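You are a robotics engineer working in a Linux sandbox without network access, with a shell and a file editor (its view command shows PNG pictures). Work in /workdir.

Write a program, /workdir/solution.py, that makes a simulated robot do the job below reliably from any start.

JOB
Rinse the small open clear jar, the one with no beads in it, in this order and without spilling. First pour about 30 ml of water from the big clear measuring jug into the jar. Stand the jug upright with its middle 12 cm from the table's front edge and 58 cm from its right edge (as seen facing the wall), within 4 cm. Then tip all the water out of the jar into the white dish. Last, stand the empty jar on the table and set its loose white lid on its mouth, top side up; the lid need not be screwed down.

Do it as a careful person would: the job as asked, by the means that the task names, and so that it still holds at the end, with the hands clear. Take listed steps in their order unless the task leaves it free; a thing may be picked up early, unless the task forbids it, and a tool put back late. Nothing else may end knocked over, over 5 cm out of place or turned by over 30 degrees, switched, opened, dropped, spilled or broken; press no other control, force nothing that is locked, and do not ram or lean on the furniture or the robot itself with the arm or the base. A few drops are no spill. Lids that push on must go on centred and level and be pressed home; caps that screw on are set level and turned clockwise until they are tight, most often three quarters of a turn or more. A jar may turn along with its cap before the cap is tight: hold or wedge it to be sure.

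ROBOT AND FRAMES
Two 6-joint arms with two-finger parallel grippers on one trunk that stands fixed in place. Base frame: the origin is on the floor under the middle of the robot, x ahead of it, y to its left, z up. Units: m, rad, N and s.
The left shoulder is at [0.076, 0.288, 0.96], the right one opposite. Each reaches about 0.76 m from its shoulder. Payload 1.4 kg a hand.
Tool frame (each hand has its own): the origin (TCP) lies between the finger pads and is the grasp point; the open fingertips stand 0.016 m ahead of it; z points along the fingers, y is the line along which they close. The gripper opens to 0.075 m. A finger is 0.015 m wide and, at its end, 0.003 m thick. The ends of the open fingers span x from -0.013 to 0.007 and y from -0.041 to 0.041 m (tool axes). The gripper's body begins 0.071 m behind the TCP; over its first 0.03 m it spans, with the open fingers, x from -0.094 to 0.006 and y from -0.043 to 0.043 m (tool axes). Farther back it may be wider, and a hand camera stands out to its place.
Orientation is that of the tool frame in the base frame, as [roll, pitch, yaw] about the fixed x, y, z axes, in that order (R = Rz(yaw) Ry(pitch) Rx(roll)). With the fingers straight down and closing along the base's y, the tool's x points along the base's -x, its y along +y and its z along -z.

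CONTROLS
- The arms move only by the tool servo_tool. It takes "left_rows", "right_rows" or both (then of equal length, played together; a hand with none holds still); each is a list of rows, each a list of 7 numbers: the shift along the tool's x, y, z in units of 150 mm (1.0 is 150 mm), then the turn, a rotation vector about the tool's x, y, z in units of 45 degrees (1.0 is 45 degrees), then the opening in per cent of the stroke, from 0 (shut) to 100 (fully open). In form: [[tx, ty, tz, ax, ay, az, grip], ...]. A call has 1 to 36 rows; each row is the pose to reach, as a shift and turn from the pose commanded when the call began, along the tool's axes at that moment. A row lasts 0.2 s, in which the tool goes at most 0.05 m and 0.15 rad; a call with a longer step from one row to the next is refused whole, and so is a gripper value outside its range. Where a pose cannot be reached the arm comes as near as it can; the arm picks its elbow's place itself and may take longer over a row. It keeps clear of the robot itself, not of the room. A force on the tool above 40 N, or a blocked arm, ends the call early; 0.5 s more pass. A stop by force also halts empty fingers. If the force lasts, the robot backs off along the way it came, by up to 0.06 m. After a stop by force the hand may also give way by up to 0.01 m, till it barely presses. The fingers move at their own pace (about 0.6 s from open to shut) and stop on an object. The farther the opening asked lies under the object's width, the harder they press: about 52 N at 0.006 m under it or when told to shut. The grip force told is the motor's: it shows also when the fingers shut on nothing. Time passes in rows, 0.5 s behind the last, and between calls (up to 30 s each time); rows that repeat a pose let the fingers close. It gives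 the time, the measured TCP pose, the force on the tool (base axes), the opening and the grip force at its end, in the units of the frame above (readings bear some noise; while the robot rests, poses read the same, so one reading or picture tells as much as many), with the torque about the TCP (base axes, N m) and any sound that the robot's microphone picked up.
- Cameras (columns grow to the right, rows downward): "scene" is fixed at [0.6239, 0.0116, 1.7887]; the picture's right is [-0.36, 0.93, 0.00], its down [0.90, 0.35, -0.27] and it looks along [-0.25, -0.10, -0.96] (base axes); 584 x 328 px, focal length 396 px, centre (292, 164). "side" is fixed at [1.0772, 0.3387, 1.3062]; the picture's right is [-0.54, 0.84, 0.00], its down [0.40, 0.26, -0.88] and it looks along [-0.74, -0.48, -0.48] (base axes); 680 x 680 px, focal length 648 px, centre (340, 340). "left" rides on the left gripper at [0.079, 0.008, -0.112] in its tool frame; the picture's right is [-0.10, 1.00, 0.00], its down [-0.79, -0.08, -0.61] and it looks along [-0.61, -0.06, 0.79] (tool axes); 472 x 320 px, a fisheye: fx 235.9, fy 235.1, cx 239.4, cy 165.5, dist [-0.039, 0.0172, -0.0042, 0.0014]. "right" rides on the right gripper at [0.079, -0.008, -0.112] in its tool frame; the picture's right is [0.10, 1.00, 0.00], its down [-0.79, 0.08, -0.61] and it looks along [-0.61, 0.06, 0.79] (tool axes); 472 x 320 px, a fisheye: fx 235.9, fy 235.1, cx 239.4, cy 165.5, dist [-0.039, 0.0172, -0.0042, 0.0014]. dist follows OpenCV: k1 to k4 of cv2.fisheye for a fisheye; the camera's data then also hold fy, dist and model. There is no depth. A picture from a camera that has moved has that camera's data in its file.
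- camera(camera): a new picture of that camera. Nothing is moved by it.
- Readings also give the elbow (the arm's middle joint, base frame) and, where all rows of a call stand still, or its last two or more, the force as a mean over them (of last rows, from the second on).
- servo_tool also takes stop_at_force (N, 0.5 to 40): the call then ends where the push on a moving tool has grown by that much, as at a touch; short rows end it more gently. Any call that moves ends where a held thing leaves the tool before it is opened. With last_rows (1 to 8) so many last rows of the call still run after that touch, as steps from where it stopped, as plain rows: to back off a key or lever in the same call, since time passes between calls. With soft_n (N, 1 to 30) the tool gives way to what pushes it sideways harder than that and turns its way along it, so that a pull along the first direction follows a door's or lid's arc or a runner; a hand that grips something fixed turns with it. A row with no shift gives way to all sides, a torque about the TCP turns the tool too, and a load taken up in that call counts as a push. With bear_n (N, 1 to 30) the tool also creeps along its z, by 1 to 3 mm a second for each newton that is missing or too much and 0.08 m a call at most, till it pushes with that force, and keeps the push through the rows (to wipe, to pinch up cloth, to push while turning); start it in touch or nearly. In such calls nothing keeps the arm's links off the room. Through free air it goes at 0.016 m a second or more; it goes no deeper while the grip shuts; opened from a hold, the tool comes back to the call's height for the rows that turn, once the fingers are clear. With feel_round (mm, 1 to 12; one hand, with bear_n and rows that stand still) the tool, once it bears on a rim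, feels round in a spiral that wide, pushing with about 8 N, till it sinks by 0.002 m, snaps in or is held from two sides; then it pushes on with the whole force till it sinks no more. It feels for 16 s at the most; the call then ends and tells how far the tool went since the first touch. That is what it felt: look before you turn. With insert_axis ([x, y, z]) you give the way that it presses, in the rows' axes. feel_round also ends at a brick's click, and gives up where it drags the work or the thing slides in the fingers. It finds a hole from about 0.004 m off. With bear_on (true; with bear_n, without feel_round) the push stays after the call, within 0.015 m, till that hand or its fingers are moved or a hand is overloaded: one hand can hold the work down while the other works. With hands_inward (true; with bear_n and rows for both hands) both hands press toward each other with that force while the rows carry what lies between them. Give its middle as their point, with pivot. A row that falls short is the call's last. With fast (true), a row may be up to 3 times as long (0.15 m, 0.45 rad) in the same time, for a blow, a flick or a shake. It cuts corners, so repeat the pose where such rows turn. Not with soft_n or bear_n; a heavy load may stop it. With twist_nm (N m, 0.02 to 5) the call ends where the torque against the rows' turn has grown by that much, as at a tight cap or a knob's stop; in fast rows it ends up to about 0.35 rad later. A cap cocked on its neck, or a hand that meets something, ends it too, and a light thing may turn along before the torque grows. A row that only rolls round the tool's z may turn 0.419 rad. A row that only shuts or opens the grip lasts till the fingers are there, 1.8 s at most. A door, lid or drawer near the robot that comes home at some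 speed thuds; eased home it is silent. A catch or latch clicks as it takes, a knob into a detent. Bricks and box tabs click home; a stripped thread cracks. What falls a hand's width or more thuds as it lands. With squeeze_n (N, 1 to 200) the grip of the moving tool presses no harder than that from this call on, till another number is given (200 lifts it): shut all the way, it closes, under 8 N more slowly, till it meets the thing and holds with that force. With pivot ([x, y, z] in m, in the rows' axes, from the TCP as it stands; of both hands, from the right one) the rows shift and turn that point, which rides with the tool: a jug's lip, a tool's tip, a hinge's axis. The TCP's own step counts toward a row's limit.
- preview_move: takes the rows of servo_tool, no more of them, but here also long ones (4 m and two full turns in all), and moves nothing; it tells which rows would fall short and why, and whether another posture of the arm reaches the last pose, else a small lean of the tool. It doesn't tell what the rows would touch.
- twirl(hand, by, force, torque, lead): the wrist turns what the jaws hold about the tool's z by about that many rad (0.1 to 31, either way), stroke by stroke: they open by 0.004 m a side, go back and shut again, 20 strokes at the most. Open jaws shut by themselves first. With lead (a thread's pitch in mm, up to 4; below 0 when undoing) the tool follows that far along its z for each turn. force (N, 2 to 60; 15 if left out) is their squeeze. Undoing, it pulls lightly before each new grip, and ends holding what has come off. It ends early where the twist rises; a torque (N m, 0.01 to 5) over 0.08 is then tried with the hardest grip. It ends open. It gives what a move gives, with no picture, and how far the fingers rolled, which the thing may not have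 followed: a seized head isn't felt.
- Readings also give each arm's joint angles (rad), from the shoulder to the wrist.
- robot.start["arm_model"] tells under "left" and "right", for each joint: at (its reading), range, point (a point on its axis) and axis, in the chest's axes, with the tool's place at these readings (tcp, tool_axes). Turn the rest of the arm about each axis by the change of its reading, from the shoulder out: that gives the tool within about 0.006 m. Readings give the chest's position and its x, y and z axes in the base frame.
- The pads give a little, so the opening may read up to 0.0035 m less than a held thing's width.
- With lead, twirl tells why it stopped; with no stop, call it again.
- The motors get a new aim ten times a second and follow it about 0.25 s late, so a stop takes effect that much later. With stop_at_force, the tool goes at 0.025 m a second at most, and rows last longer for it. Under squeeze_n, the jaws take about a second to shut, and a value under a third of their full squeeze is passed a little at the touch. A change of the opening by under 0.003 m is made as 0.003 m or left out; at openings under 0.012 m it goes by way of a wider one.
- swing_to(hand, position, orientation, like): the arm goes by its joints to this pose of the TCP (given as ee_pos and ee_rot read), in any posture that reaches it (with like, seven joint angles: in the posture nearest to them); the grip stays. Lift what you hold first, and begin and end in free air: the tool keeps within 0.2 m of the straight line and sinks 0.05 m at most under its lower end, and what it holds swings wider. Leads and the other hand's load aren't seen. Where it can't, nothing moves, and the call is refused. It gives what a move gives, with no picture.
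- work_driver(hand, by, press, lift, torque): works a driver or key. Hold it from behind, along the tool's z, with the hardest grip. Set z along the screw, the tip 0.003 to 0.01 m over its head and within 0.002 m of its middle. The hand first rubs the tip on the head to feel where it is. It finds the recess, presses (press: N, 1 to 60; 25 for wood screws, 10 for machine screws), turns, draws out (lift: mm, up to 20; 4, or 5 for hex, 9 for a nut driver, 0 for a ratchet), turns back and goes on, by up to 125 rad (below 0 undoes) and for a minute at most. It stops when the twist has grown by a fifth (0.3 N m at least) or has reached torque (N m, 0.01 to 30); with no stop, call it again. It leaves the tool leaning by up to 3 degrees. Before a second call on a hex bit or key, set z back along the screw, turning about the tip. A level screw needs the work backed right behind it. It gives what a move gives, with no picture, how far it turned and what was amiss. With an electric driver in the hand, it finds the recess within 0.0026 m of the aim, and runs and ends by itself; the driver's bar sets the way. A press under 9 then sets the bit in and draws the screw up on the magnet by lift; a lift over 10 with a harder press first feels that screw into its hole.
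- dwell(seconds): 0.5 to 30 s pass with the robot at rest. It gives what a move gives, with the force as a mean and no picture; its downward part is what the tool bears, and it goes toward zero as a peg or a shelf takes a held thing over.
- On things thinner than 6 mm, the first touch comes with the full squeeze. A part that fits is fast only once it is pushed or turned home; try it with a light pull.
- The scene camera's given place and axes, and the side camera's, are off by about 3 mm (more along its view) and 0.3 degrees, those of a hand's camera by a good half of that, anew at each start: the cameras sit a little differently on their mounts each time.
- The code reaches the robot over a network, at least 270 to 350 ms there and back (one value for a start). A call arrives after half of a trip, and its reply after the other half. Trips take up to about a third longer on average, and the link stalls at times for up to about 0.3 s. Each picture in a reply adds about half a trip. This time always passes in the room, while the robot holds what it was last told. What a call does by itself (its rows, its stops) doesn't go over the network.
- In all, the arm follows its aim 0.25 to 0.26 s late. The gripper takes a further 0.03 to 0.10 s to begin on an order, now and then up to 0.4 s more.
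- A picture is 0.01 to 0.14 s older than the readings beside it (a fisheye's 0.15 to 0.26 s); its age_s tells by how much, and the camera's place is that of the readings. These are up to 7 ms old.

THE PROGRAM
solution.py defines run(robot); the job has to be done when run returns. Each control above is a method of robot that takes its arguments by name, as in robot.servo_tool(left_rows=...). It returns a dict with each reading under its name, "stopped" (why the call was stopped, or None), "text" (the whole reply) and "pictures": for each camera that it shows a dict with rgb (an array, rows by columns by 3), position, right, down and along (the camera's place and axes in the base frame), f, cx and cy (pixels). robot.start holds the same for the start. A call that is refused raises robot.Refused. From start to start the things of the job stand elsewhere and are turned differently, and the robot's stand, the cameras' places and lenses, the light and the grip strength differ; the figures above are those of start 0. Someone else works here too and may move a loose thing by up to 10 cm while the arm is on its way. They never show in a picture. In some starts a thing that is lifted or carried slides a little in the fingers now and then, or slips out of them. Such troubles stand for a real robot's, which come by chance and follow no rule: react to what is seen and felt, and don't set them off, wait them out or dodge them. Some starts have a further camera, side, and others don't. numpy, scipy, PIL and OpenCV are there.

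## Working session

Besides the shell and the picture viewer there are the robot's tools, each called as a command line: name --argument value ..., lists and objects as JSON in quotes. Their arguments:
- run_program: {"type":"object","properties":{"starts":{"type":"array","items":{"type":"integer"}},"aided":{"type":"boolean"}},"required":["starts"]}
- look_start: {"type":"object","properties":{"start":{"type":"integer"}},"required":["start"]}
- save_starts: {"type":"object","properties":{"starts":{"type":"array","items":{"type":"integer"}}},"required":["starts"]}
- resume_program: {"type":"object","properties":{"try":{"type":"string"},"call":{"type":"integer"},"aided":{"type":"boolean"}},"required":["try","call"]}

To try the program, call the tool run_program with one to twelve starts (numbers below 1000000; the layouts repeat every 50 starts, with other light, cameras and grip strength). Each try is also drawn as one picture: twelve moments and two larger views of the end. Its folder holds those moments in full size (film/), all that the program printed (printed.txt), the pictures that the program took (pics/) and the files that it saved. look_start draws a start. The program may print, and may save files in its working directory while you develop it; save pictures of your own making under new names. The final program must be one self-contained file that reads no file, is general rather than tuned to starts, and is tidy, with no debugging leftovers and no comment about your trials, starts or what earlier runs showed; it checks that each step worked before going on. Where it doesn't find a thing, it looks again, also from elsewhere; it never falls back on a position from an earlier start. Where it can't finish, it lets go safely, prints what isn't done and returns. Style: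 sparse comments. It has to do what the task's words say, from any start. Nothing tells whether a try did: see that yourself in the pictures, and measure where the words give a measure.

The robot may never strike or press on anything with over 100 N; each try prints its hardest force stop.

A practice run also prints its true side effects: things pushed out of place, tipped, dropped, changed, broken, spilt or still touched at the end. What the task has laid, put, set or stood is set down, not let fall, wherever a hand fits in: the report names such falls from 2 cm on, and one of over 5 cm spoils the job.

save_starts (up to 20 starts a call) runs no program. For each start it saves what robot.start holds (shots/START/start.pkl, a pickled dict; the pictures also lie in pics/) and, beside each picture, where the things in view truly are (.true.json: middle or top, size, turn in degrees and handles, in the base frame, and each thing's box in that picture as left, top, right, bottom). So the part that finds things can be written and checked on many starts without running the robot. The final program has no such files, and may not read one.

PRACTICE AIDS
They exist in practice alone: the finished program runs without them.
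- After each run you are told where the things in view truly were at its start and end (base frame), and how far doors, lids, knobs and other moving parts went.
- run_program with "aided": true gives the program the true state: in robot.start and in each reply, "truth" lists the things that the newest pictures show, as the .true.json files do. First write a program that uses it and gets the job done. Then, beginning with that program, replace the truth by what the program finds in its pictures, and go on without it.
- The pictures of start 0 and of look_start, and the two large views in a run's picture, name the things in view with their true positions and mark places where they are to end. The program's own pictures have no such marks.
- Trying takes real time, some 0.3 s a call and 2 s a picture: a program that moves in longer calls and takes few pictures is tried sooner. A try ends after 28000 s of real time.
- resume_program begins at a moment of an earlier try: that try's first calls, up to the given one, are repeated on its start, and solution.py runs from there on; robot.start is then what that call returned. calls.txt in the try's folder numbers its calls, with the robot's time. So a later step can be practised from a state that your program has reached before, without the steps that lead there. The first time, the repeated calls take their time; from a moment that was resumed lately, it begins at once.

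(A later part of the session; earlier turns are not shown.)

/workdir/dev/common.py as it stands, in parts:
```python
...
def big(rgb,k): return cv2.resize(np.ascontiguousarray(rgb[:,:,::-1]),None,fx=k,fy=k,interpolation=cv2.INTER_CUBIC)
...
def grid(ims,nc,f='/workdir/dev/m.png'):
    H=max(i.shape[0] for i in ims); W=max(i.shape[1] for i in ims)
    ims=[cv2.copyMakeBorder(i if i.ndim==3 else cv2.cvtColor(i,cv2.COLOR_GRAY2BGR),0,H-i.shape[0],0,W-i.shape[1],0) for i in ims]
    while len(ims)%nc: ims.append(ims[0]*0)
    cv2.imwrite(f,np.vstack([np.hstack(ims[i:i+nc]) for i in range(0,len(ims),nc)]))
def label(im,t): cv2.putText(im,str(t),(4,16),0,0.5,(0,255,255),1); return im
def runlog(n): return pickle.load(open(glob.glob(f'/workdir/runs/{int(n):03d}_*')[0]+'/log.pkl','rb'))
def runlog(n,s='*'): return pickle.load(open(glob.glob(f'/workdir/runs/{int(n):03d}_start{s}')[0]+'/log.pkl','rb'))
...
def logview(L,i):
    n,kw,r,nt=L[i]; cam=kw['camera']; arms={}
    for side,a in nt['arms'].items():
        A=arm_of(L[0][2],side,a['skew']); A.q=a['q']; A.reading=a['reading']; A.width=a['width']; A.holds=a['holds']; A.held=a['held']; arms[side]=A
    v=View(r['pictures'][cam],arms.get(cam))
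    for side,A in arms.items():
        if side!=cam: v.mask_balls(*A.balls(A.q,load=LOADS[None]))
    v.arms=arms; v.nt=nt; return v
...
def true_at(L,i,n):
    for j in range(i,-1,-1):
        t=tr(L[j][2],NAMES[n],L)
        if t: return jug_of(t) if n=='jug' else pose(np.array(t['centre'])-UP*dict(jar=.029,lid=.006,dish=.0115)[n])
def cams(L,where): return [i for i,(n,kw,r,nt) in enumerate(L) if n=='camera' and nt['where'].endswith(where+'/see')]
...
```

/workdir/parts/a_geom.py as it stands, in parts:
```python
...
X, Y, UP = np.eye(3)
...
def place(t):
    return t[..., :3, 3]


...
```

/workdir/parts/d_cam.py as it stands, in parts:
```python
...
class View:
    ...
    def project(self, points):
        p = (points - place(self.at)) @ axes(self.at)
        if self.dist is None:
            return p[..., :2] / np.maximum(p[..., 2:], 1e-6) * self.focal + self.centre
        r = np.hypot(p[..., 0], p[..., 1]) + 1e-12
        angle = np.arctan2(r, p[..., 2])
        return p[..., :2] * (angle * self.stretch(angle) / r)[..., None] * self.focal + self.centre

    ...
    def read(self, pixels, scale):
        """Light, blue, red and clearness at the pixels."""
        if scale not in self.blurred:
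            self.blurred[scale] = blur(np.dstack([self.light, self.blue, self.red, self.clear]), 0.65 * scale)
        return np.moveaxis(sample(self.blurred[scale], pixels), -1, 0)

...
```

run_program --starts '[1,0,2,3,4,6]' --aided true

```text
start 1: the program ran to its end; ended at 281 s after 132 calls; force stops 0; side effects: none; picture: runs/025_start1/film.png
truly, at the start (base frame, m): water jug middle [0.547, -0.219, 0.832], turned 180.0 degrees; spare bead jar middle [0.439, 0.116, 0.789], turned 56.0 degrees; work table top [0.7, 0.1, 0.76], turned -90.0 degrees; sorting dish middle [0.484, 0.358, 0.772], turned -95.0 degrees; jar lid middle [0.4, 0.2, 0.766], turned -90.0 degrees; sponge middle [0.63, -0.43, 0.776]; brass bangle middle [0.67, -0.32, 0.762], turned -90.0 degrees; steel bangle middle [0.7, -0.235, 0.762], turned -90.0 degrees; round-nose pliers handle middle [0.582, -0.005, 0.766], turned to -0.0 degrees (shut 0.0, open 15.0); round-nose pliers middle [0.607, -0.001, 0.766], turned -90.0 degrees; gift box lid middle [0.82, -0.26, 0.781], turned -90.0 degrees; gift box middle [0.82, -0.26, 0.773], turned -90.0 degrees; ear hook middle [0.642, 0.255, 0.761], turned -35.0 degrees
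truly, at the end (base frame, m): water jug middle [0.42, -0.07, 0.832], turned -120.0 degrees; spare bead jar middle [0.44, 0.116, 0.789], turned -5.0 degrees; work table top [0.7, 0.1, 0.76], turned -90.0 degrees; sorting dish middle [0.484, 0.358, 0.772], turned -95.0 degrees; jar lid middle [0.44, 0.116, 0.818], turned -90.0 degrees
truly, parts that move: round-nose pliers handle turns from 0 (shut) to 15 (open) degrees: -0 at the start, -0 to -0 on the way, -0 at the end; cleaner time key slides from 0 (shut) to 2 (open) mm: -0 at the start, -0 to -0 on the way, -0 at the end; cleaner lid turns from 0 (shut) to 100 (open) degrees: -0 at the start, -0 to -0 on the way, -0 at the end; cleaner start key slides from 0 (shut) to 2 (open) mm: -0 at the start, -0 to -0 on the way, -0 at the end; bead drop turns from -125 (shut) to 125 (open) degrees: -101.1 at the start, -101.1 to -101.1 on the way, -101.1 at the end; flat-nose pliers handle turns from 0 (shut) to 24 (open) degrees: -0 at the start, -0 to -0 on the way, -0 at the end
About 29 ml are in the jar.
Done.

start 0: the program ran to its end; ended at 403 s after 183 calls; force stops 0; side effects: none; picture: runs/025_start0/film.png
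truly, at the start (base frame, m): water jug middle [0.561, -0.297, 0.832], turned -95.0 degrees; spare bead jar middle [0.619, 0.098, 0.789], turned -128.0 degrees; work table top [0.8, 0.0, 0.76], turned -90.0 degrees; sorting dish middle [0.476, 0.191, 0.772], turned -60.0 degrees; jar lid middle [0.5, 0.1, 0.766], turned -90.0 degrees
truly, at the end (base frame, m): water jug middle [0.515, -0.174, 0.832], turned -120.0 degrees; spare bead jar middle [0.477, 0.025, 0.789], turned -42.0 degrees; work table top [0.8, 0.0, 0.76], turned -90.0 degrees; sorting dish middle [0.476, 0.191, 0.772], turned -60.0 degrees; jar lid middle [0.477, 0.025, 0.818], turned -80.0 degrees
truly, parts that move: round-nose pliers handle turns from 0 (shut) to 15 (open) degrees: -0 at the start, -0 to -0 on the way, -0 at the end; cleaner time key slides from 0 (shut) to 2 (open) mm: -0 at the start, -0 to -0 on the way, -0 at the end; bead drop turns from -125 (shut) to 125 (open) degrees: -101.1 at the start, -101.1 to -101.1 on the way, -101.1 at the end; bead drop turns from -125 (shut) to 125 (open) degrees: -101.1 at the start, -101.1 to -101.1 on the way, -101.1 at the end; bead drop turns from -125 (shut) to 125 (open) degrees: -67.2 at the start, -67.2 to -67.2 on the way, -67.2 at the end; cleaner start key slides from 0 (shut) to 2 (open) mm: -0 at the start, -0 to -0 on the way, -0 at the end
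About 30 ml are in the jar.
While standing the jug: no free way for the right arm.
Done.

start 2: the program ran to its end; ended at 471 s after 198 calls; force stops 0; side effects: spilled 8 ml or g; something was spilt; picture: runs/025_start2/film.png
truly, at the start (base frame, m): water jug middle [0.443, -0.232, 0.832], turned 102.0 degrees; spare bead jar middle [0.414, -0.03, 0.789], turned 21.0 degrees; work table top [0.7, 0.0, 0.76], turned -90.0 degrees; sorting dish middle [0.48, 0.215, 0.772], turned -10.0 degrees; jar lid middle [0.4, 0.1, 0.766], turned -90.0 degrees; sorting dish middle [0.63, 0.33, 0.772], turned -90.0 degrees; head pin middle [0.618, 0.214, 0.761], turned 160.0 degrees; head pin middle [0.622, 0.214, 0.761], turned 164.0 degrees; head pin middle [0.626, 0.213, 0.761], turned 169.0 degrees; head pin middle [0.631, 0.213, 0.761], turned 174.0 degrees; head pin middle [0.635, 0.216, 0.761], turned 178.0 degrees; head pin middle [0.639, 0.213, 0.761], turned -178.0 degrees; head pin middle [0.643, 0.214, 0.761], turned -174.0 degrees; head pin middle [0.647, 0.213, 0.761], turned -169.0 degrees; head pin middle [0.651, 0.215, 0.761], turned -165.0 degrees
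truly, at the end (base frame, m): water jug middle [0.422, -0.17, 0.832], turned -123.0 degrees; spare bead jar middle [0.382, 0.023, 0.789], turned -49.0 degrees; work table top [0.7, 0.0, 0.76], turned -90.0 degrees; sorting dish middle [0.48, 0.215, 0.772], turned -10.0 degrees; jar lid middle [0.382, 0.023, 0.818], turned -89.0 degrees
truly, parts that move: kitchen scale tare button slides from 0 (shut) to 2 (open) mm: -0 at the start, -0 to -0 on the way, -0 at the end; round-nose pliers handle turns from 0 (shut) to 15 (open) degrees: -0 at the start, -0 to -0 on the way, -0 at the end; bead drop turns from -125 (shut) to 125 (open) degrees: -101.1 at the start, -101.1 to -101.1 on the way, -101.1 at the end
While pouring 30 ml into the jar: the right arm stopped: out of reach.
While pouring 30 ml into the jar: the left arm stopped: out of reach.
While pouring 30 ml into the jar: the left arm stopped: out of reach.
While pouring 30 ml into the jar: the left arm stopped: out of reach.
About 27 ml are in the jar.
While standing the jug: the jug does not stand at its place.
Done.

start 3: the program ran to its end; ended at 469 s after 228 calls; force stops 0; side effects: spilled 124 ml or g; something was spilt; picture: runs/025_start3/film.png
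truly, at the start (base frame, m): water jug middle [0.489, -0.247, 0.832], turned 69.0 degrees; spare bead jar middle [0.396, 0.013, 0.789], turned 83.0 degrees; work table top [0.75, 0.0, 0.76], turned -90.0 degrees; sorting dish middle [0.491, 0.235, 0.772], turned -151.0 degrees; jar lid middle [0.45, 0.1, 0.766], turned -90.0 degrees; sorting dish middle [0.68, 0.33, 0.772], turned -90.0 degrees; kitchen scale tare button middle [0.624, 0.565, 0.779], slid to -0.0 (shut 0.0, open 0.002); round-nose pliers handle middle [0.632, -0.105, 0.766], turned to -0.0 degrees (shut 0.0, open 15.0); sorting dish middle [0.76, 0.42, 0.772], turned -90.0 degrees; round-nose pliers middle [0.657, -0.101, 0.766], turned -90.0 degrees; brass bangle middle [0.72, -0.42, 0.762], turned -90.0 degrees
truly, at the end (base frame, m): water jug middle [0.426, -0.123, 0.832], turned -120.0 degrees; spare bead jar middle [0.396, 0.013, 0.789], turned 83.0 degrees; work table top [0.75, 0.0, 0.76], turned -90.0 degrees; sorting dish middle [0.491, 0.235, 0.772], turned -151.0 degrees; jar lid middle [0.45, 0.1, 0.766], turned -90.0 degrees
truly, parts that move: kitchen scale tare button slides from 0 (shut) to 2 (open) mm: -0 at the start, -0 to -0 on the way, -0 at the end; round-nose pliers handle turns from 0 (shut) to 15 (open) degrees: -0 at the start, -0 to -0 on the way, -0 at the end; bead drop turns from -125 (shut) to 125 (open) degrees: -101.1 at the start, -101.1 to -101.1 on the way, -101.1 at the end; flat-nose pliers handle turns from 0 (shut) to 24 (open) degrees: -0 at the start, -0 to -0 on the way, -0 at the end; cleaner time key slides from 0 (shut) to 2 (open) mm: -0 at the start, -0 to -0 on the way, -0 at the end
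While pouring 30 ml into the jar: too little water ran into the jar.
While pouring 30 ml into the jar: the lid was not found.
While pouring 30 ml into the jar: the lid was not found.
While pouring 30 ml into the jar: the lid was not found.
While pouring 30 ml into the jar: the lid was not found.
While pouring 30 ml into the jar: the lid was not found.
Not done: pouring 30 ml into the jar; standing the jug; emptying the jar into the dish; setting the lid on the jar.

start 4: the program ran to its end; ended at 290 s after 88 calls; force stops 0; side effects: none; picture: runs/025_start4/film.png
truly, at the start (base frame, m): water jug middle [0.374, -0.233, 0.832], turned 109.0 degrees; spare bead jar middle [0.528, 0.059, 0.789], turned 50.0 degrees; work table top [0.7, 0.05, 0.76], turned -90.0 degrees; sorting dish middle [0.507, 0.331, 0.772], turned 164.0 degrees; jar lid middle [0.4, 0.15, 0.766], turned -90.0 degrees; brass bangle middle [0.67, -0.37, 0.762], turned -90.0 degrees; steel bangle middle [0.7, -0.285, 0.762], turned -90.0 degrees; sponge middle [0.63, -0.48, 0.776]; round-nose pliers handle middle [0.582, -0.055, 0.766], turned to -0.0 degrees (shut 0.0, open 15.0); round-nose pliers middle [0.607, -0.051, 0.766], turned -90.0 degrees; gift box lid middle [0.82, -0.31, 0.781], turned -90.0 degrees; gift box middle [0.82, -0.31, 0.773], turned -90.0 degrees; phone middle [0.822, -0.104, 0.764], turned -105.0 degrees; cleaner start key middle [0.836, -0.516, 0.802], slid to -0.0 (shut 0.0, open 0.002); flat-nose pliers middle [0.789, -0.014, 0.765], turned -90.0 degrees; flat-nose pliers handle middle [0.784, 0.025, 0.764], turned to -0.0 degrees (shut 0.0, open 24.0)
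truly, at the end (base frame, m): water jug middle [0.374, -0.233, 0.832], turned 109.0 degrees; spare bead jar middle [0.509, 0.044, 0.789], turned 49.0 degrees; work table top [0.7, 0.05, 0.76], turned -90.0 degrees; sorting dish middle [0.507, 0.331, 0.772], turned 164.0 degrees; jar lid middle [0.4, 0.15, 0.766], turned -90.0 degrees
truly, parts that move: round-nose pliers handle turns from 0 (shut) to 15 (open) degrees: -0 at the start, -0 to -0 on the way, -0 at the end; cleaner start key slides from 0 (shut) to 2 (open) mm: -0 at the start, -0 to -0 on the way, -0 at the end; flat-nose pliers handle turns from 0 (shut) to 24 (open) degrees: -0 at the start, -0 to -0 on the way, -0 at the end; bead drop turns from -125 (shut) to 125 (open) degrees: -101.1 at the start, -101.1 to -101.1 on the way, -101.1 at the end; bead drop turns from -125 (shut) to 125 (open) degrees: 101 at the start, 101 to 101 on the way, 101 at the end; bead drop turns from -125 (shut) to 125 (open) degrees: -101.1 at the start, -101.1 to -101.1 on the way, -101.1 at the end
While pouring 30 ml into the jar: the jug has been moved.
While pouring 30 ml into the jar: the jug has been moved.
While pouring 30 ml into the jar: the jug has been moved.
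While pouring 30 ml into the jar: the jug has been moved.
While pouring 30 ml into the jar: the jug has been moved.
While pouring 30 ml into the jar: the jug has been moved.
Not done: pouring 30 ml into the jar; standing the jug; emptying the jar into the dish; setting the lid on the jar.

start 6: the program ran to its end; ended at 442 s after 211 calls; force stops 1, the hardest at 40 N; side effects: spilled 145 ml or g; something was spilt; picture: runs/025_start6/film.png
truly, at the start (base frame, m): water jug middle [0.549, -0.159, 0.832], turned -83.0 degrees; spare bead jar middle [0.523, 0.066, 0.789], turned 48.0 degrees; work table top [0.75, 0.1, 0.76], turned -90.0 degrees; sorting dish middle [0.539, 0.314, 0.772], turned 61.0 degrees; jar lid middle [0.45, 0.2, 0.766], turned -90.0 degrees; sponge middle [0.68, -0.43, 0.776]; brass bangle middle [0.72, -0.32, 0.762], turned -90.0 degrees; steel bangle middle [0.75, -0.235, 0.762], turned -90.0 degrees; round-nose pliers handle middle [0.632, -0.005, 0.766], turned to -0.0 degrees (shut 0.0, open 15.0); round-nose pliers middle [0.657, -0.001, 0.766], turned -90.0 degrees
truly, at the end (base frame, m): water jug middle [0.467, -0.053, 0.832], turned -120.0 degrees; spare bead jar middle [0.509, 0.088, 0.789], turned 53.0 degrees; work table top [0.75, 0.1, 0.76], turned -90.0 degrees; sorting dish middle [0.539, 0.314, 0.772], turned 61.0 degrees; jar lid middle [0.45, 0.2, 0.766], turned -90.0 degrees
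truly, parts that move: round-nose pliers handle turns from 0 (shut) to 15 (open) degrees: -0 at the start, -0 to -0 on the way, -0 at the end; cleaner time key slides from 0 (shut) to 2 (open) mm: -0 at the start, -0 to -0 on the way, -0 at the end; cleaner start key slides from 0 (shut) to 2 (open) mm: -0 at the start, -0 to -0 on the way, -0 at the end; bead drop turns from -125 (shut) to 125 (open) degrees: -101.1 at the start, -101.1 to -101.1 on the way, -101.1 at the end
While pouring 30 ml into the jar: the jar was not seen from above.
While pouring 30 ml into the jar: the right arm stopped: stopped in row 1 (right hand): the force on the tool passed its limit at 40 N (the readings are from after the stop); the commanded pose is now the measured one.
While pouring 30 ml into the jar: the jug was not found.
While pouring 30 ml into the jar: the jug was not found.
While pouring 30 ml into the jar: the jug is not where it was.
While pouring 30 ml into the jar: the jug is not where it was.
Not done: pouring 30 ml into the jar; standing the jug; emptying the jar into the dish; setting the lid on the jar.
```

```bash
cd /workdir; cat > dev/lg.sh <<'E'
# lg.sh run start [pattern to drop]
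grep -v -E " ml 0.0|== end (move_jar|recover)|${3:-zzzz}" /workdir/runs/0$1_start$2/log.txt | sed 's/  */ /g; s/\[ /[/g' | cut -c1-165
E
for s in 3 6; do echo "--- $s"; bash dev/lg.sh 25 $s | head -62; done
```

```text
--- 3
15 t36 survey {'jar': [-1.0, 4.0, -0.0], 'lid': [-1.0, 5.0, -0.0], 'dish': [-1.0, 5.0, -1.0], 'jug': [-1.0, 6.0, 2.0]}
15 t36 skew [-0.6 -1.5 -2.4] [0.2 -0.9 -1.1] edges 0.350 -0.748
17 t44 confirm jug True 0.59 [0.2 -2.3 -2. ]
19 t48 confirm jug True 0.62 [1.8 -0.6 -4.5]
19 t48 jug [-0. -0.2 -0.7] yaw 0.9 level 0.0354 onset 62.2
22 t60 confirm jar True 0.45 [-5.3 -1.6 0.8]
24 t66 confirm jar True 0.48 [-1.9 -4.6 -0.9]
24 t66 watch_jar True [-5.1 -5. 1.2]
27 t77 reach jug track [1.5 1.6 2.1]
30 t82 lift jug right w 0.0076 weight 5.8 track [1.1 1.4 0.6]
36 t103 set_down [513.8 -260.8 758.8]
38 t107 confirm jug True 0.61 [2.1 -0.2 -3.9]
40 t111 confirm jug True 0.59 [1.6 -0. -3.7]
40 t111 jug [-0.7 0.7 -0.3] yaw 0.1 level 0.0355 onset 62.2
40 t111 == end turn_jug
42 t117 confirm jar True 0.48 [-6.5 -2. 1.7]
44 t122 confirm jar True 0.49 [-1.9 -4. -0.9]
44 t122 watch_jar True [-6.4 -4.6 1.9]
48 t133 reach jug track [-1.3 -0.9 -0. ]
51 t138 lift jug right w 0.0195 weight 5.3 track [4. 0.9 7.2]
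55 t153 aside 5.5
55 t153 watch_jug [0.63, 0.35, 0.33] tilt 17.5 true 15.5 lip err [-4.6 -0.5 3.1] true lip-jar [-25.3 -17.3 150.8]
58 t159 aside 4.5
58 t159 watch_jug [0.75, 0.67, 0.18] tilt 40.3 true 38.1 lip err [-3.2 -3.6 3.4] true lip-jar [-13.6 -5.1 115. ]
61 t164 aside -25.0
61 t164 watch_jug [0.38, 0.42, 0.32] tilt 54.9 true 51.1 lip err [19.8 -0.2 -8.7] true lip-jar [-3.9 -1.7 87.6]
64 t168 aside 3.0
64 t168 watch_jug [0.48, 0.33, 0.33] tilt 57.0 true 54.3 lip err [14.6 -1.2 -8.9] true lip-jar [-15.2 14.1 91.5]
159 t265 TROUBLE in fill : too little water ran into the jar
165 t285 set_down [445. -120. 760.]
168 t295 survey {'jar': [-6.0, -5.0, 2.0], 'dish': [-1.0, 5.0, -1.0], 'jug': [12.0, -10.0, 1.0]}
177 t327 TROUBLE in fill : the lid was not found
180 t330 survey {'jar': [-6.0, -5.0, 2.0], 'dish': [-1.0, 5.0, -1.0], 'jug': [12.0, -10.0, 1.0]}
189 t362 TROUBLE in fill : the lid was not found
192 t364 survey {'jar': [-6.0, -5.0, 2.0], 'dish': [-1.0, 5.0, -1.0], 'jug': [12.0, -10.0, 1.0]}
201 t396 TROUBLE in fill : the lid was not found
204 t399 survey {'jar': [-6.0, -5.0, 2.0], 'dish': [-1.0, 5.0, -1.0]}
213 t431 TROUBLE in fill : the lid was not found
216 t434 survey {'jar': [-6.0, -5.0, 2.0], 'dish': [-1.0, 5.0, -1.0], 'jug': [-1.0, 5.0, 2.0]}
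225 t466 TROUBLE in fill : the lid was not found
228 t469 survey {'jar': [-6.0, -5.0, 2.0], 'dish': [-1.0, 5.0, -1.0]}
--- 6
14 t34 survey {'jar': [-2.0, 4.0, -0.0], 'lid': [-2.0, 4.0, 0.0], 'dish': [-2.0, 3.0, -1.0], 'jug': [-5.0, 4.0, 1.0]}
14 t34 skew [-0.7 -1.2 1.6] [2.7 1.9 -2. ] edges 0.350 -0.644
16 t42 confirm jug True 0.59 [1.2 3.9 2.5]
18 t46 confirm jug True 0.64 [-1.3 3. 0.7]
18 t46 jug [-1.1 0.7 1.8] yaw 0.1 level 0.0384 onset 61.0
21 t60 confirm jar True 0.51 [0.4 -4.9 1.8]
22 t64 reach jar track [-0.4 0.7 1. ]
24 t69 lift jar left w 0.0443 weight 0.0 track [-2.6 1.4 -7.6]
28 t77 set_down [500. 55. 760.]
30 t79 confirm jar True 0.52 [-0.4 -4.5 1.4]
32 t82 confirm jar True 0.59 [-1.1 -4.5 3.2]
32 t82 watch_jar True [-0.8 -4.8 3. ]
35 t94 reach jug track [-0.1 0.8 2. ]
38 t100 lift jug right w 0.0074 weight 6.2 track [2.2 1.1 1.8]
43 t116 set_down [546.1 -144. 761.3]
45 t121 confirm jug True 0.53 [1.2 3.9 2.1]
47 t125 confirm jug True 0.63 [0. 1.9 0.4]
47 t125 jug [-2.1 2.9 2.2] yaw -0.1 level 0.0390 onset 60.6
47 t125 == end turn_jug
49 t129 confirm jar True 0.43 [-0.8 -3.3 2.6]
51 t132 confirm jar True 0.56 [0.5 -6. 2.7]
51 t132 watch_jar True [-1.5 -3.9 4. ]
52 t132 TROUBLE in fill : the jar was not seen from above
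56 t148 survey {'lid': [-2.0, 4.0, 0.0], 'dish': [-2.0, 3.0, -1.0], 'jar': [-2.0, -4.0, 4.0], 'jug': [-2.0, 3.0, 2.0]}
58 t156 confirm jar True 0.54 [-0. -5. 1.]
60 t159 confirm jar True 0.55 [0.2 -6. 2.6]
60 t159 watch_jar True [-0.4 -5.3 3. ]
64 t171 reach jug track [-1.5 0.5 2.2]
67 t177 lift jug right w 0.0198 weight 5.7 track [3.8 1.9 6.9]
70 t181 aside -4.0
70 t181 watch_jug [0.69, 0.63, 0.28] tilt 15.3 true 14.3 lip err [-4.3 -2.7 4.1] true lip-jar [-28.3 -8.4 151. ]
73 t187 aside -4.0
73 t187 watch_jug [0.58, 0.55, 0.34] tilt 35.5 true 37.5 lip err [-5.6 -4. 10.7] true lip-jar [-6.8 -9.7 118.2]
76 t193 aside 1.0
76 t193 watch_jug [0.6, 0.61, 0.47] tilt 54.9 true 53.1 lip err [-3. -2.5 4.1] true lip-jar [2. -4.9 83.8]
79 t197 aside 25.0
79 t197 watch_jug [0.44, 0.34, 0.24] tilt 55.5 true 54.4 lip err [-21.9 17.3 9.9] true lip-jar [3.6 -5.4 79.2]
111 t225 ml 21.1 tilt 64.1 goal 63.8 true 61.7 [5. -32.6 58.7]
114 t229 ml 22.1 tilt 59.1 goal 58.8 true 57.0 [-0.3 -37.8 59.3]
117 t234 ml 22.1 tilt 63.1 goal 63.1 true 61.5 [0.2 -38.4 57.9]
119 t236 ml 21.5 tilt 63.1 goal 63.4 true 61.5 [0.2 -38.4 57.9]
121 t237 ml 20.8 tilt 63.8 goal 63.7 true 61.5 [0.9 -39.1 58.9]
123 t239 ml 21.5 tilt 63.8 goal 64.0 true 61.5 [0.9 -39.1 58.9]
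125 t241 ml 21.5 tilt 64.2 goal 64.3 true 61.9 [0.7 -39.1 59.3]
127 t242 ml 20.8 tilt 64.5 goal 64.6 true 62.3 [1. -38.3 58.5]
154 t266 !! stopped in row 1 (right hand): the force on the tool passed its limit at 40 N (the readings are from after the stop); the commanded pose is now the measu
154 t266 TROUBLE in fill : the right arm stopped: stopped in row 1 (right hand): the force on the tool passed its limit at 40 N (the readings are from after the stop
162 t292 set_down [445. -40. 760.]
165 t302 survey {'lid': [-2.0, 4.0, 0.0], 'dish': [-2.0, 3.0, -1.0]}
177 t344 TROUBLE in fill : the jug was not found
180 t346 survey {'lid': [-2.0, 4.0, 0.0], 'dish': [-2.0, 3.0, -1.0]}
192 t388 TROUBLE in fill : the jug was not found
195 t390 survey {'lid': [-2.0, 4.0, 0.0], 'dish': [-2.0, 3.0, -1.0], 'jug': [-0.0, 8.0, -1.0]}
200 t408 TROUBLE in confirm : the jug is not where it was
203 t416 survey {'lid': [-2.0, 4.0, 0.0], 'dish': [-2.0, 3.0, -1.0], 'jug': [-0.0, 8.0, -1.0]}
208 t433 TROUBLE in confirm : the jug is not where it was
211 t442 survey {'lid': [-2.0, 4.0, 0.0], 'dish': [-2.0, 3.0, -1.0]}
```

```bash
cd /workdir; cat > dev/t.py <<'E'
exec(open('dev/common.py').read())
ims=[]
for s in (3,6,2,0):
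    L=runlog(25,s)
    idx=[i for i in cams(L,'watch_jug') if L[i][1]['camera']=='scene'][-4:]
    if s==6: idx[0]=52
    for i in idx:
        v=logview(L,i); jt=place(true_at(L,i,'jar')); x,y=v.project(jt+UP*.08)
        im=cv2.getRectSubPix(v.rgb,(130,110),(float(x)-15,float(y)-15)); m=cv2.getRectSubPix(v.clear,(130,110),(float(x)-15,float(y)-15))
        im=big(np.uint8((im*1.4).clip(0,255)),3.5); e=cv2.Canny(np.uint8(cv2.resize(m,im.shape[1::-1])*255),20,60); im[e>0]=(0,0,255)
        ims.append(label(im,'%d %d'%(s,i)))
grid(ims,4)
E
OMP_NUM_THREADS=1 python3 dev/t.py; for s in 2; do echo "--- $s"; bash dev/lg.sh 25 $s survey; done
```

```text
--- 2
13 t30 skew [-0.1 0.7 0.9] [0.6 2.4 -2.3] edges 0.303 -0.738
15 t38 confirm jug True 0.55 [1.4 -0.6 0.1]
17 t41 confirm jug True 0.59 [-2.7 2.4 -3.2]
17 t41 jug [0.7 2. -2.3] yaw -0.8 level 0.0339 onset 63.0
20 t54 confirm jar True 0.52 [-0.7 -6.1 0.4]
22 t58 confirm jar True 0.42 [4.1 -8.8 1.3]
22 t58 watch_jar True [-0.6 -6. 3.8]
25 t71 reach jug track [0.2 0.2 1.6]
28 t76 lift jug right w 0.0050 weight 5.7 track [0.7 0.8 1.9]
33 t93 set_down [476.7 -244.2 757.2]
35 t100 confirm jug True 0.60 [-0.6 1.6 -2.4]
37 t104 confirm jug True 0.60 [-1.9 1.2 -4.7]
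37 t104 jug [-3.2 1.5 0.3] yaw 0.0 level 0.0354 onset 62.2
37 t104 == end turn_jug
39 t111 confirm jar True 0.65 [2.9 -6.4 3. ]
41 t117 confirm jar True 0.56 [2.6 -7.9 2.4]
41 t117 watch_jar True [2.3 -7.8 2.6]
44 t127 reach jug track [0.6 0. 1.1]
47 t132 lift jug right w 0.0042 weight 6.2 track [1.1 -1.3 1.7]
52 t143 set_down [473.3 -233.8 759.8]
54 t149 confirm jug True 0.57 [-0.6 1. -0.2]
56 t152 confirm jug True 0.55 [-5.7 3.4 -1.4]
56 t152 jug [-2.1 3.1 -1.5] yaw -0.2 level 0.0355 onset 62.2
56 t152 == end turn_jug
58 t159 confirm jar True 0.66 [2.7 -6.3 2.7]
60 t167 confirm jar True 0.51 [3. -8.4 1.8]
60 t167 watch_jar True [1.8 -7.7 2.5]
62 t172 !! None fill/reach_for
62 t172 TROUBLE in reach_for : the right arm stopped: out of reach
63 t173 !! None recover/park
63 t173 TROUBLE in recover : the left arm stopped: out of reach
65 t175 !! None recover/park
65 t175 TROUBLE in recover : the left arm stopped: out of reach
66 t177 !! None recover/park
66 t177 TROUBLE in recover : the left arm stopped: out of reach
71 t197 confirm jar True 0.47 [0.1 -6.8 1.2]
73 t201 confirm jar True 0.49 [2.2 -8. 2.4]
73 t201 watch_jar True [0.1 -6.7 3.6]
77 t211 reach jug track [0.7 1.2 1.6]
80 t217 lift jug right w 0.0199 weight 4.2 track [2.6 0.6 4.7]
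84 t229 aside -5.5
84 t229 watch_jug [0.7, 0.64, 0.41] tilt 16.2 true 16.6 lip err [0.4 -8.5 5.2] true lip-jar [-24.9 -18.4 146. ]
87 t235 aside 2.5
87 t235 watch_jug [0.81, 0.79, 0.58] tilt 43.1 true 41.7 lip err [0.1 -7.1 3.9] true lip-jar [-15.4 0.6 106.9]
90 t240 aside 25.0
90 t240 watch_jug [0.46, 0.29, 0.29] tilt 54.7 true 52.2 lip err [-20.4 8. 6.9] true lip-jar [-1.9 -0.7 88.5]
93 t244 aside 0.0
93 t244 watch_jug [0.33, 0.18, 0.26] tilt 57.3 true 55.5 lip err [-23.7 9.4 10. ] true lip-jar [7.3 -21.9 75.2]
121 t265 ml 22.4 tilt 64.2 goal 64.5 true 63.1 [13.9 -22.1 61.1]
124 t269 ml 27.4 tilt 59.8 goal 59.5 true 58.1 [13.9 -26. 68.3]
125 t276 == end fill
132 t294 set_down [426. -152.8 760. ]
135 t304 confirm jug False 0.59 [11.5 6.2 0. ]
135 t304 TROUBLE in stand_jug : the jug does not stand at its place
141 t315 confirm jug True 0.55 [-2.5 1.7 -1.5]
143 t318 confirm jug True 0.61 [-4.6 2.4 -4.4]
143 t318 jug [-3. 3.1 -1.9] yaw -0.9 level 0.0344 onset 62.6
146 t329 reach jug track [-0.4 0.7 0. ]
149 t335 lift jug right w 0.0193 weight 5.8 track [4.2 1. 6.5]
154 t344 set_down [426. -152.8 760. ]
157 t354 confirm jug True 0.69 [11.5 7.7 0.3]
157 t354 == end stand_jug
159 t359 confirm dish True 0.62 [-0.3 -2.9 1.1]
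161 t363 confirm jar True 0.44 [2. -5.9 2.5]
162 t367 reach jar track [-0.6 0.8 2.6]
164 t371 lift jar left w 0.0451 weight 0.0 track [-0.4 1.4 -1.6]
166 t380 confirm dish True 0.50 [5.7 3.9 1.1]
174 t412 set_down [378. 20. 760.]
175 t412 confirm jar True 0.64 [-1.1 -3.6 1.5]
175 t412 == end empty
177 t420 confirm lid True 0.67 [0.5 -5.1 1.1]
178 t423 reach lid track [0.2 -1.5 2.4]
179 t423 lid_seen [0.6] [0.1 -5.3 0.7] tilt 0.0 z -0.8 like 0.67 ('true', array([20., 77., 0.]), 0)
181 t428 lift lid left w 0.0440 weight 0.0 track [-1. -0. -2.4]
183 t433 lid_seen [0.48] [0.8 -6. 2.7] tilt 0.9 z 92.3 like 0.06 ('true', array([1., 0., 91.]), 1)
183 t433 confirm jar True 0.48 [2.4 -7.6 -0.6]
188 t443 set_lid jar [2. -7.3 0.2]
189 t443 lid_seen [0.76] [1.3 -7.4 -0.3] tilt 7.3 z 54.6 like 1.00 ('true', array([3., -1., 55.]), 10)
195 t459 lid_seen [0.79] [-1.3 -6. 1.4] tilt 2.4 z 53.2 like 1.00 ('true', array([0., 0., 52.]), 0)
198 t471 == end cap
```

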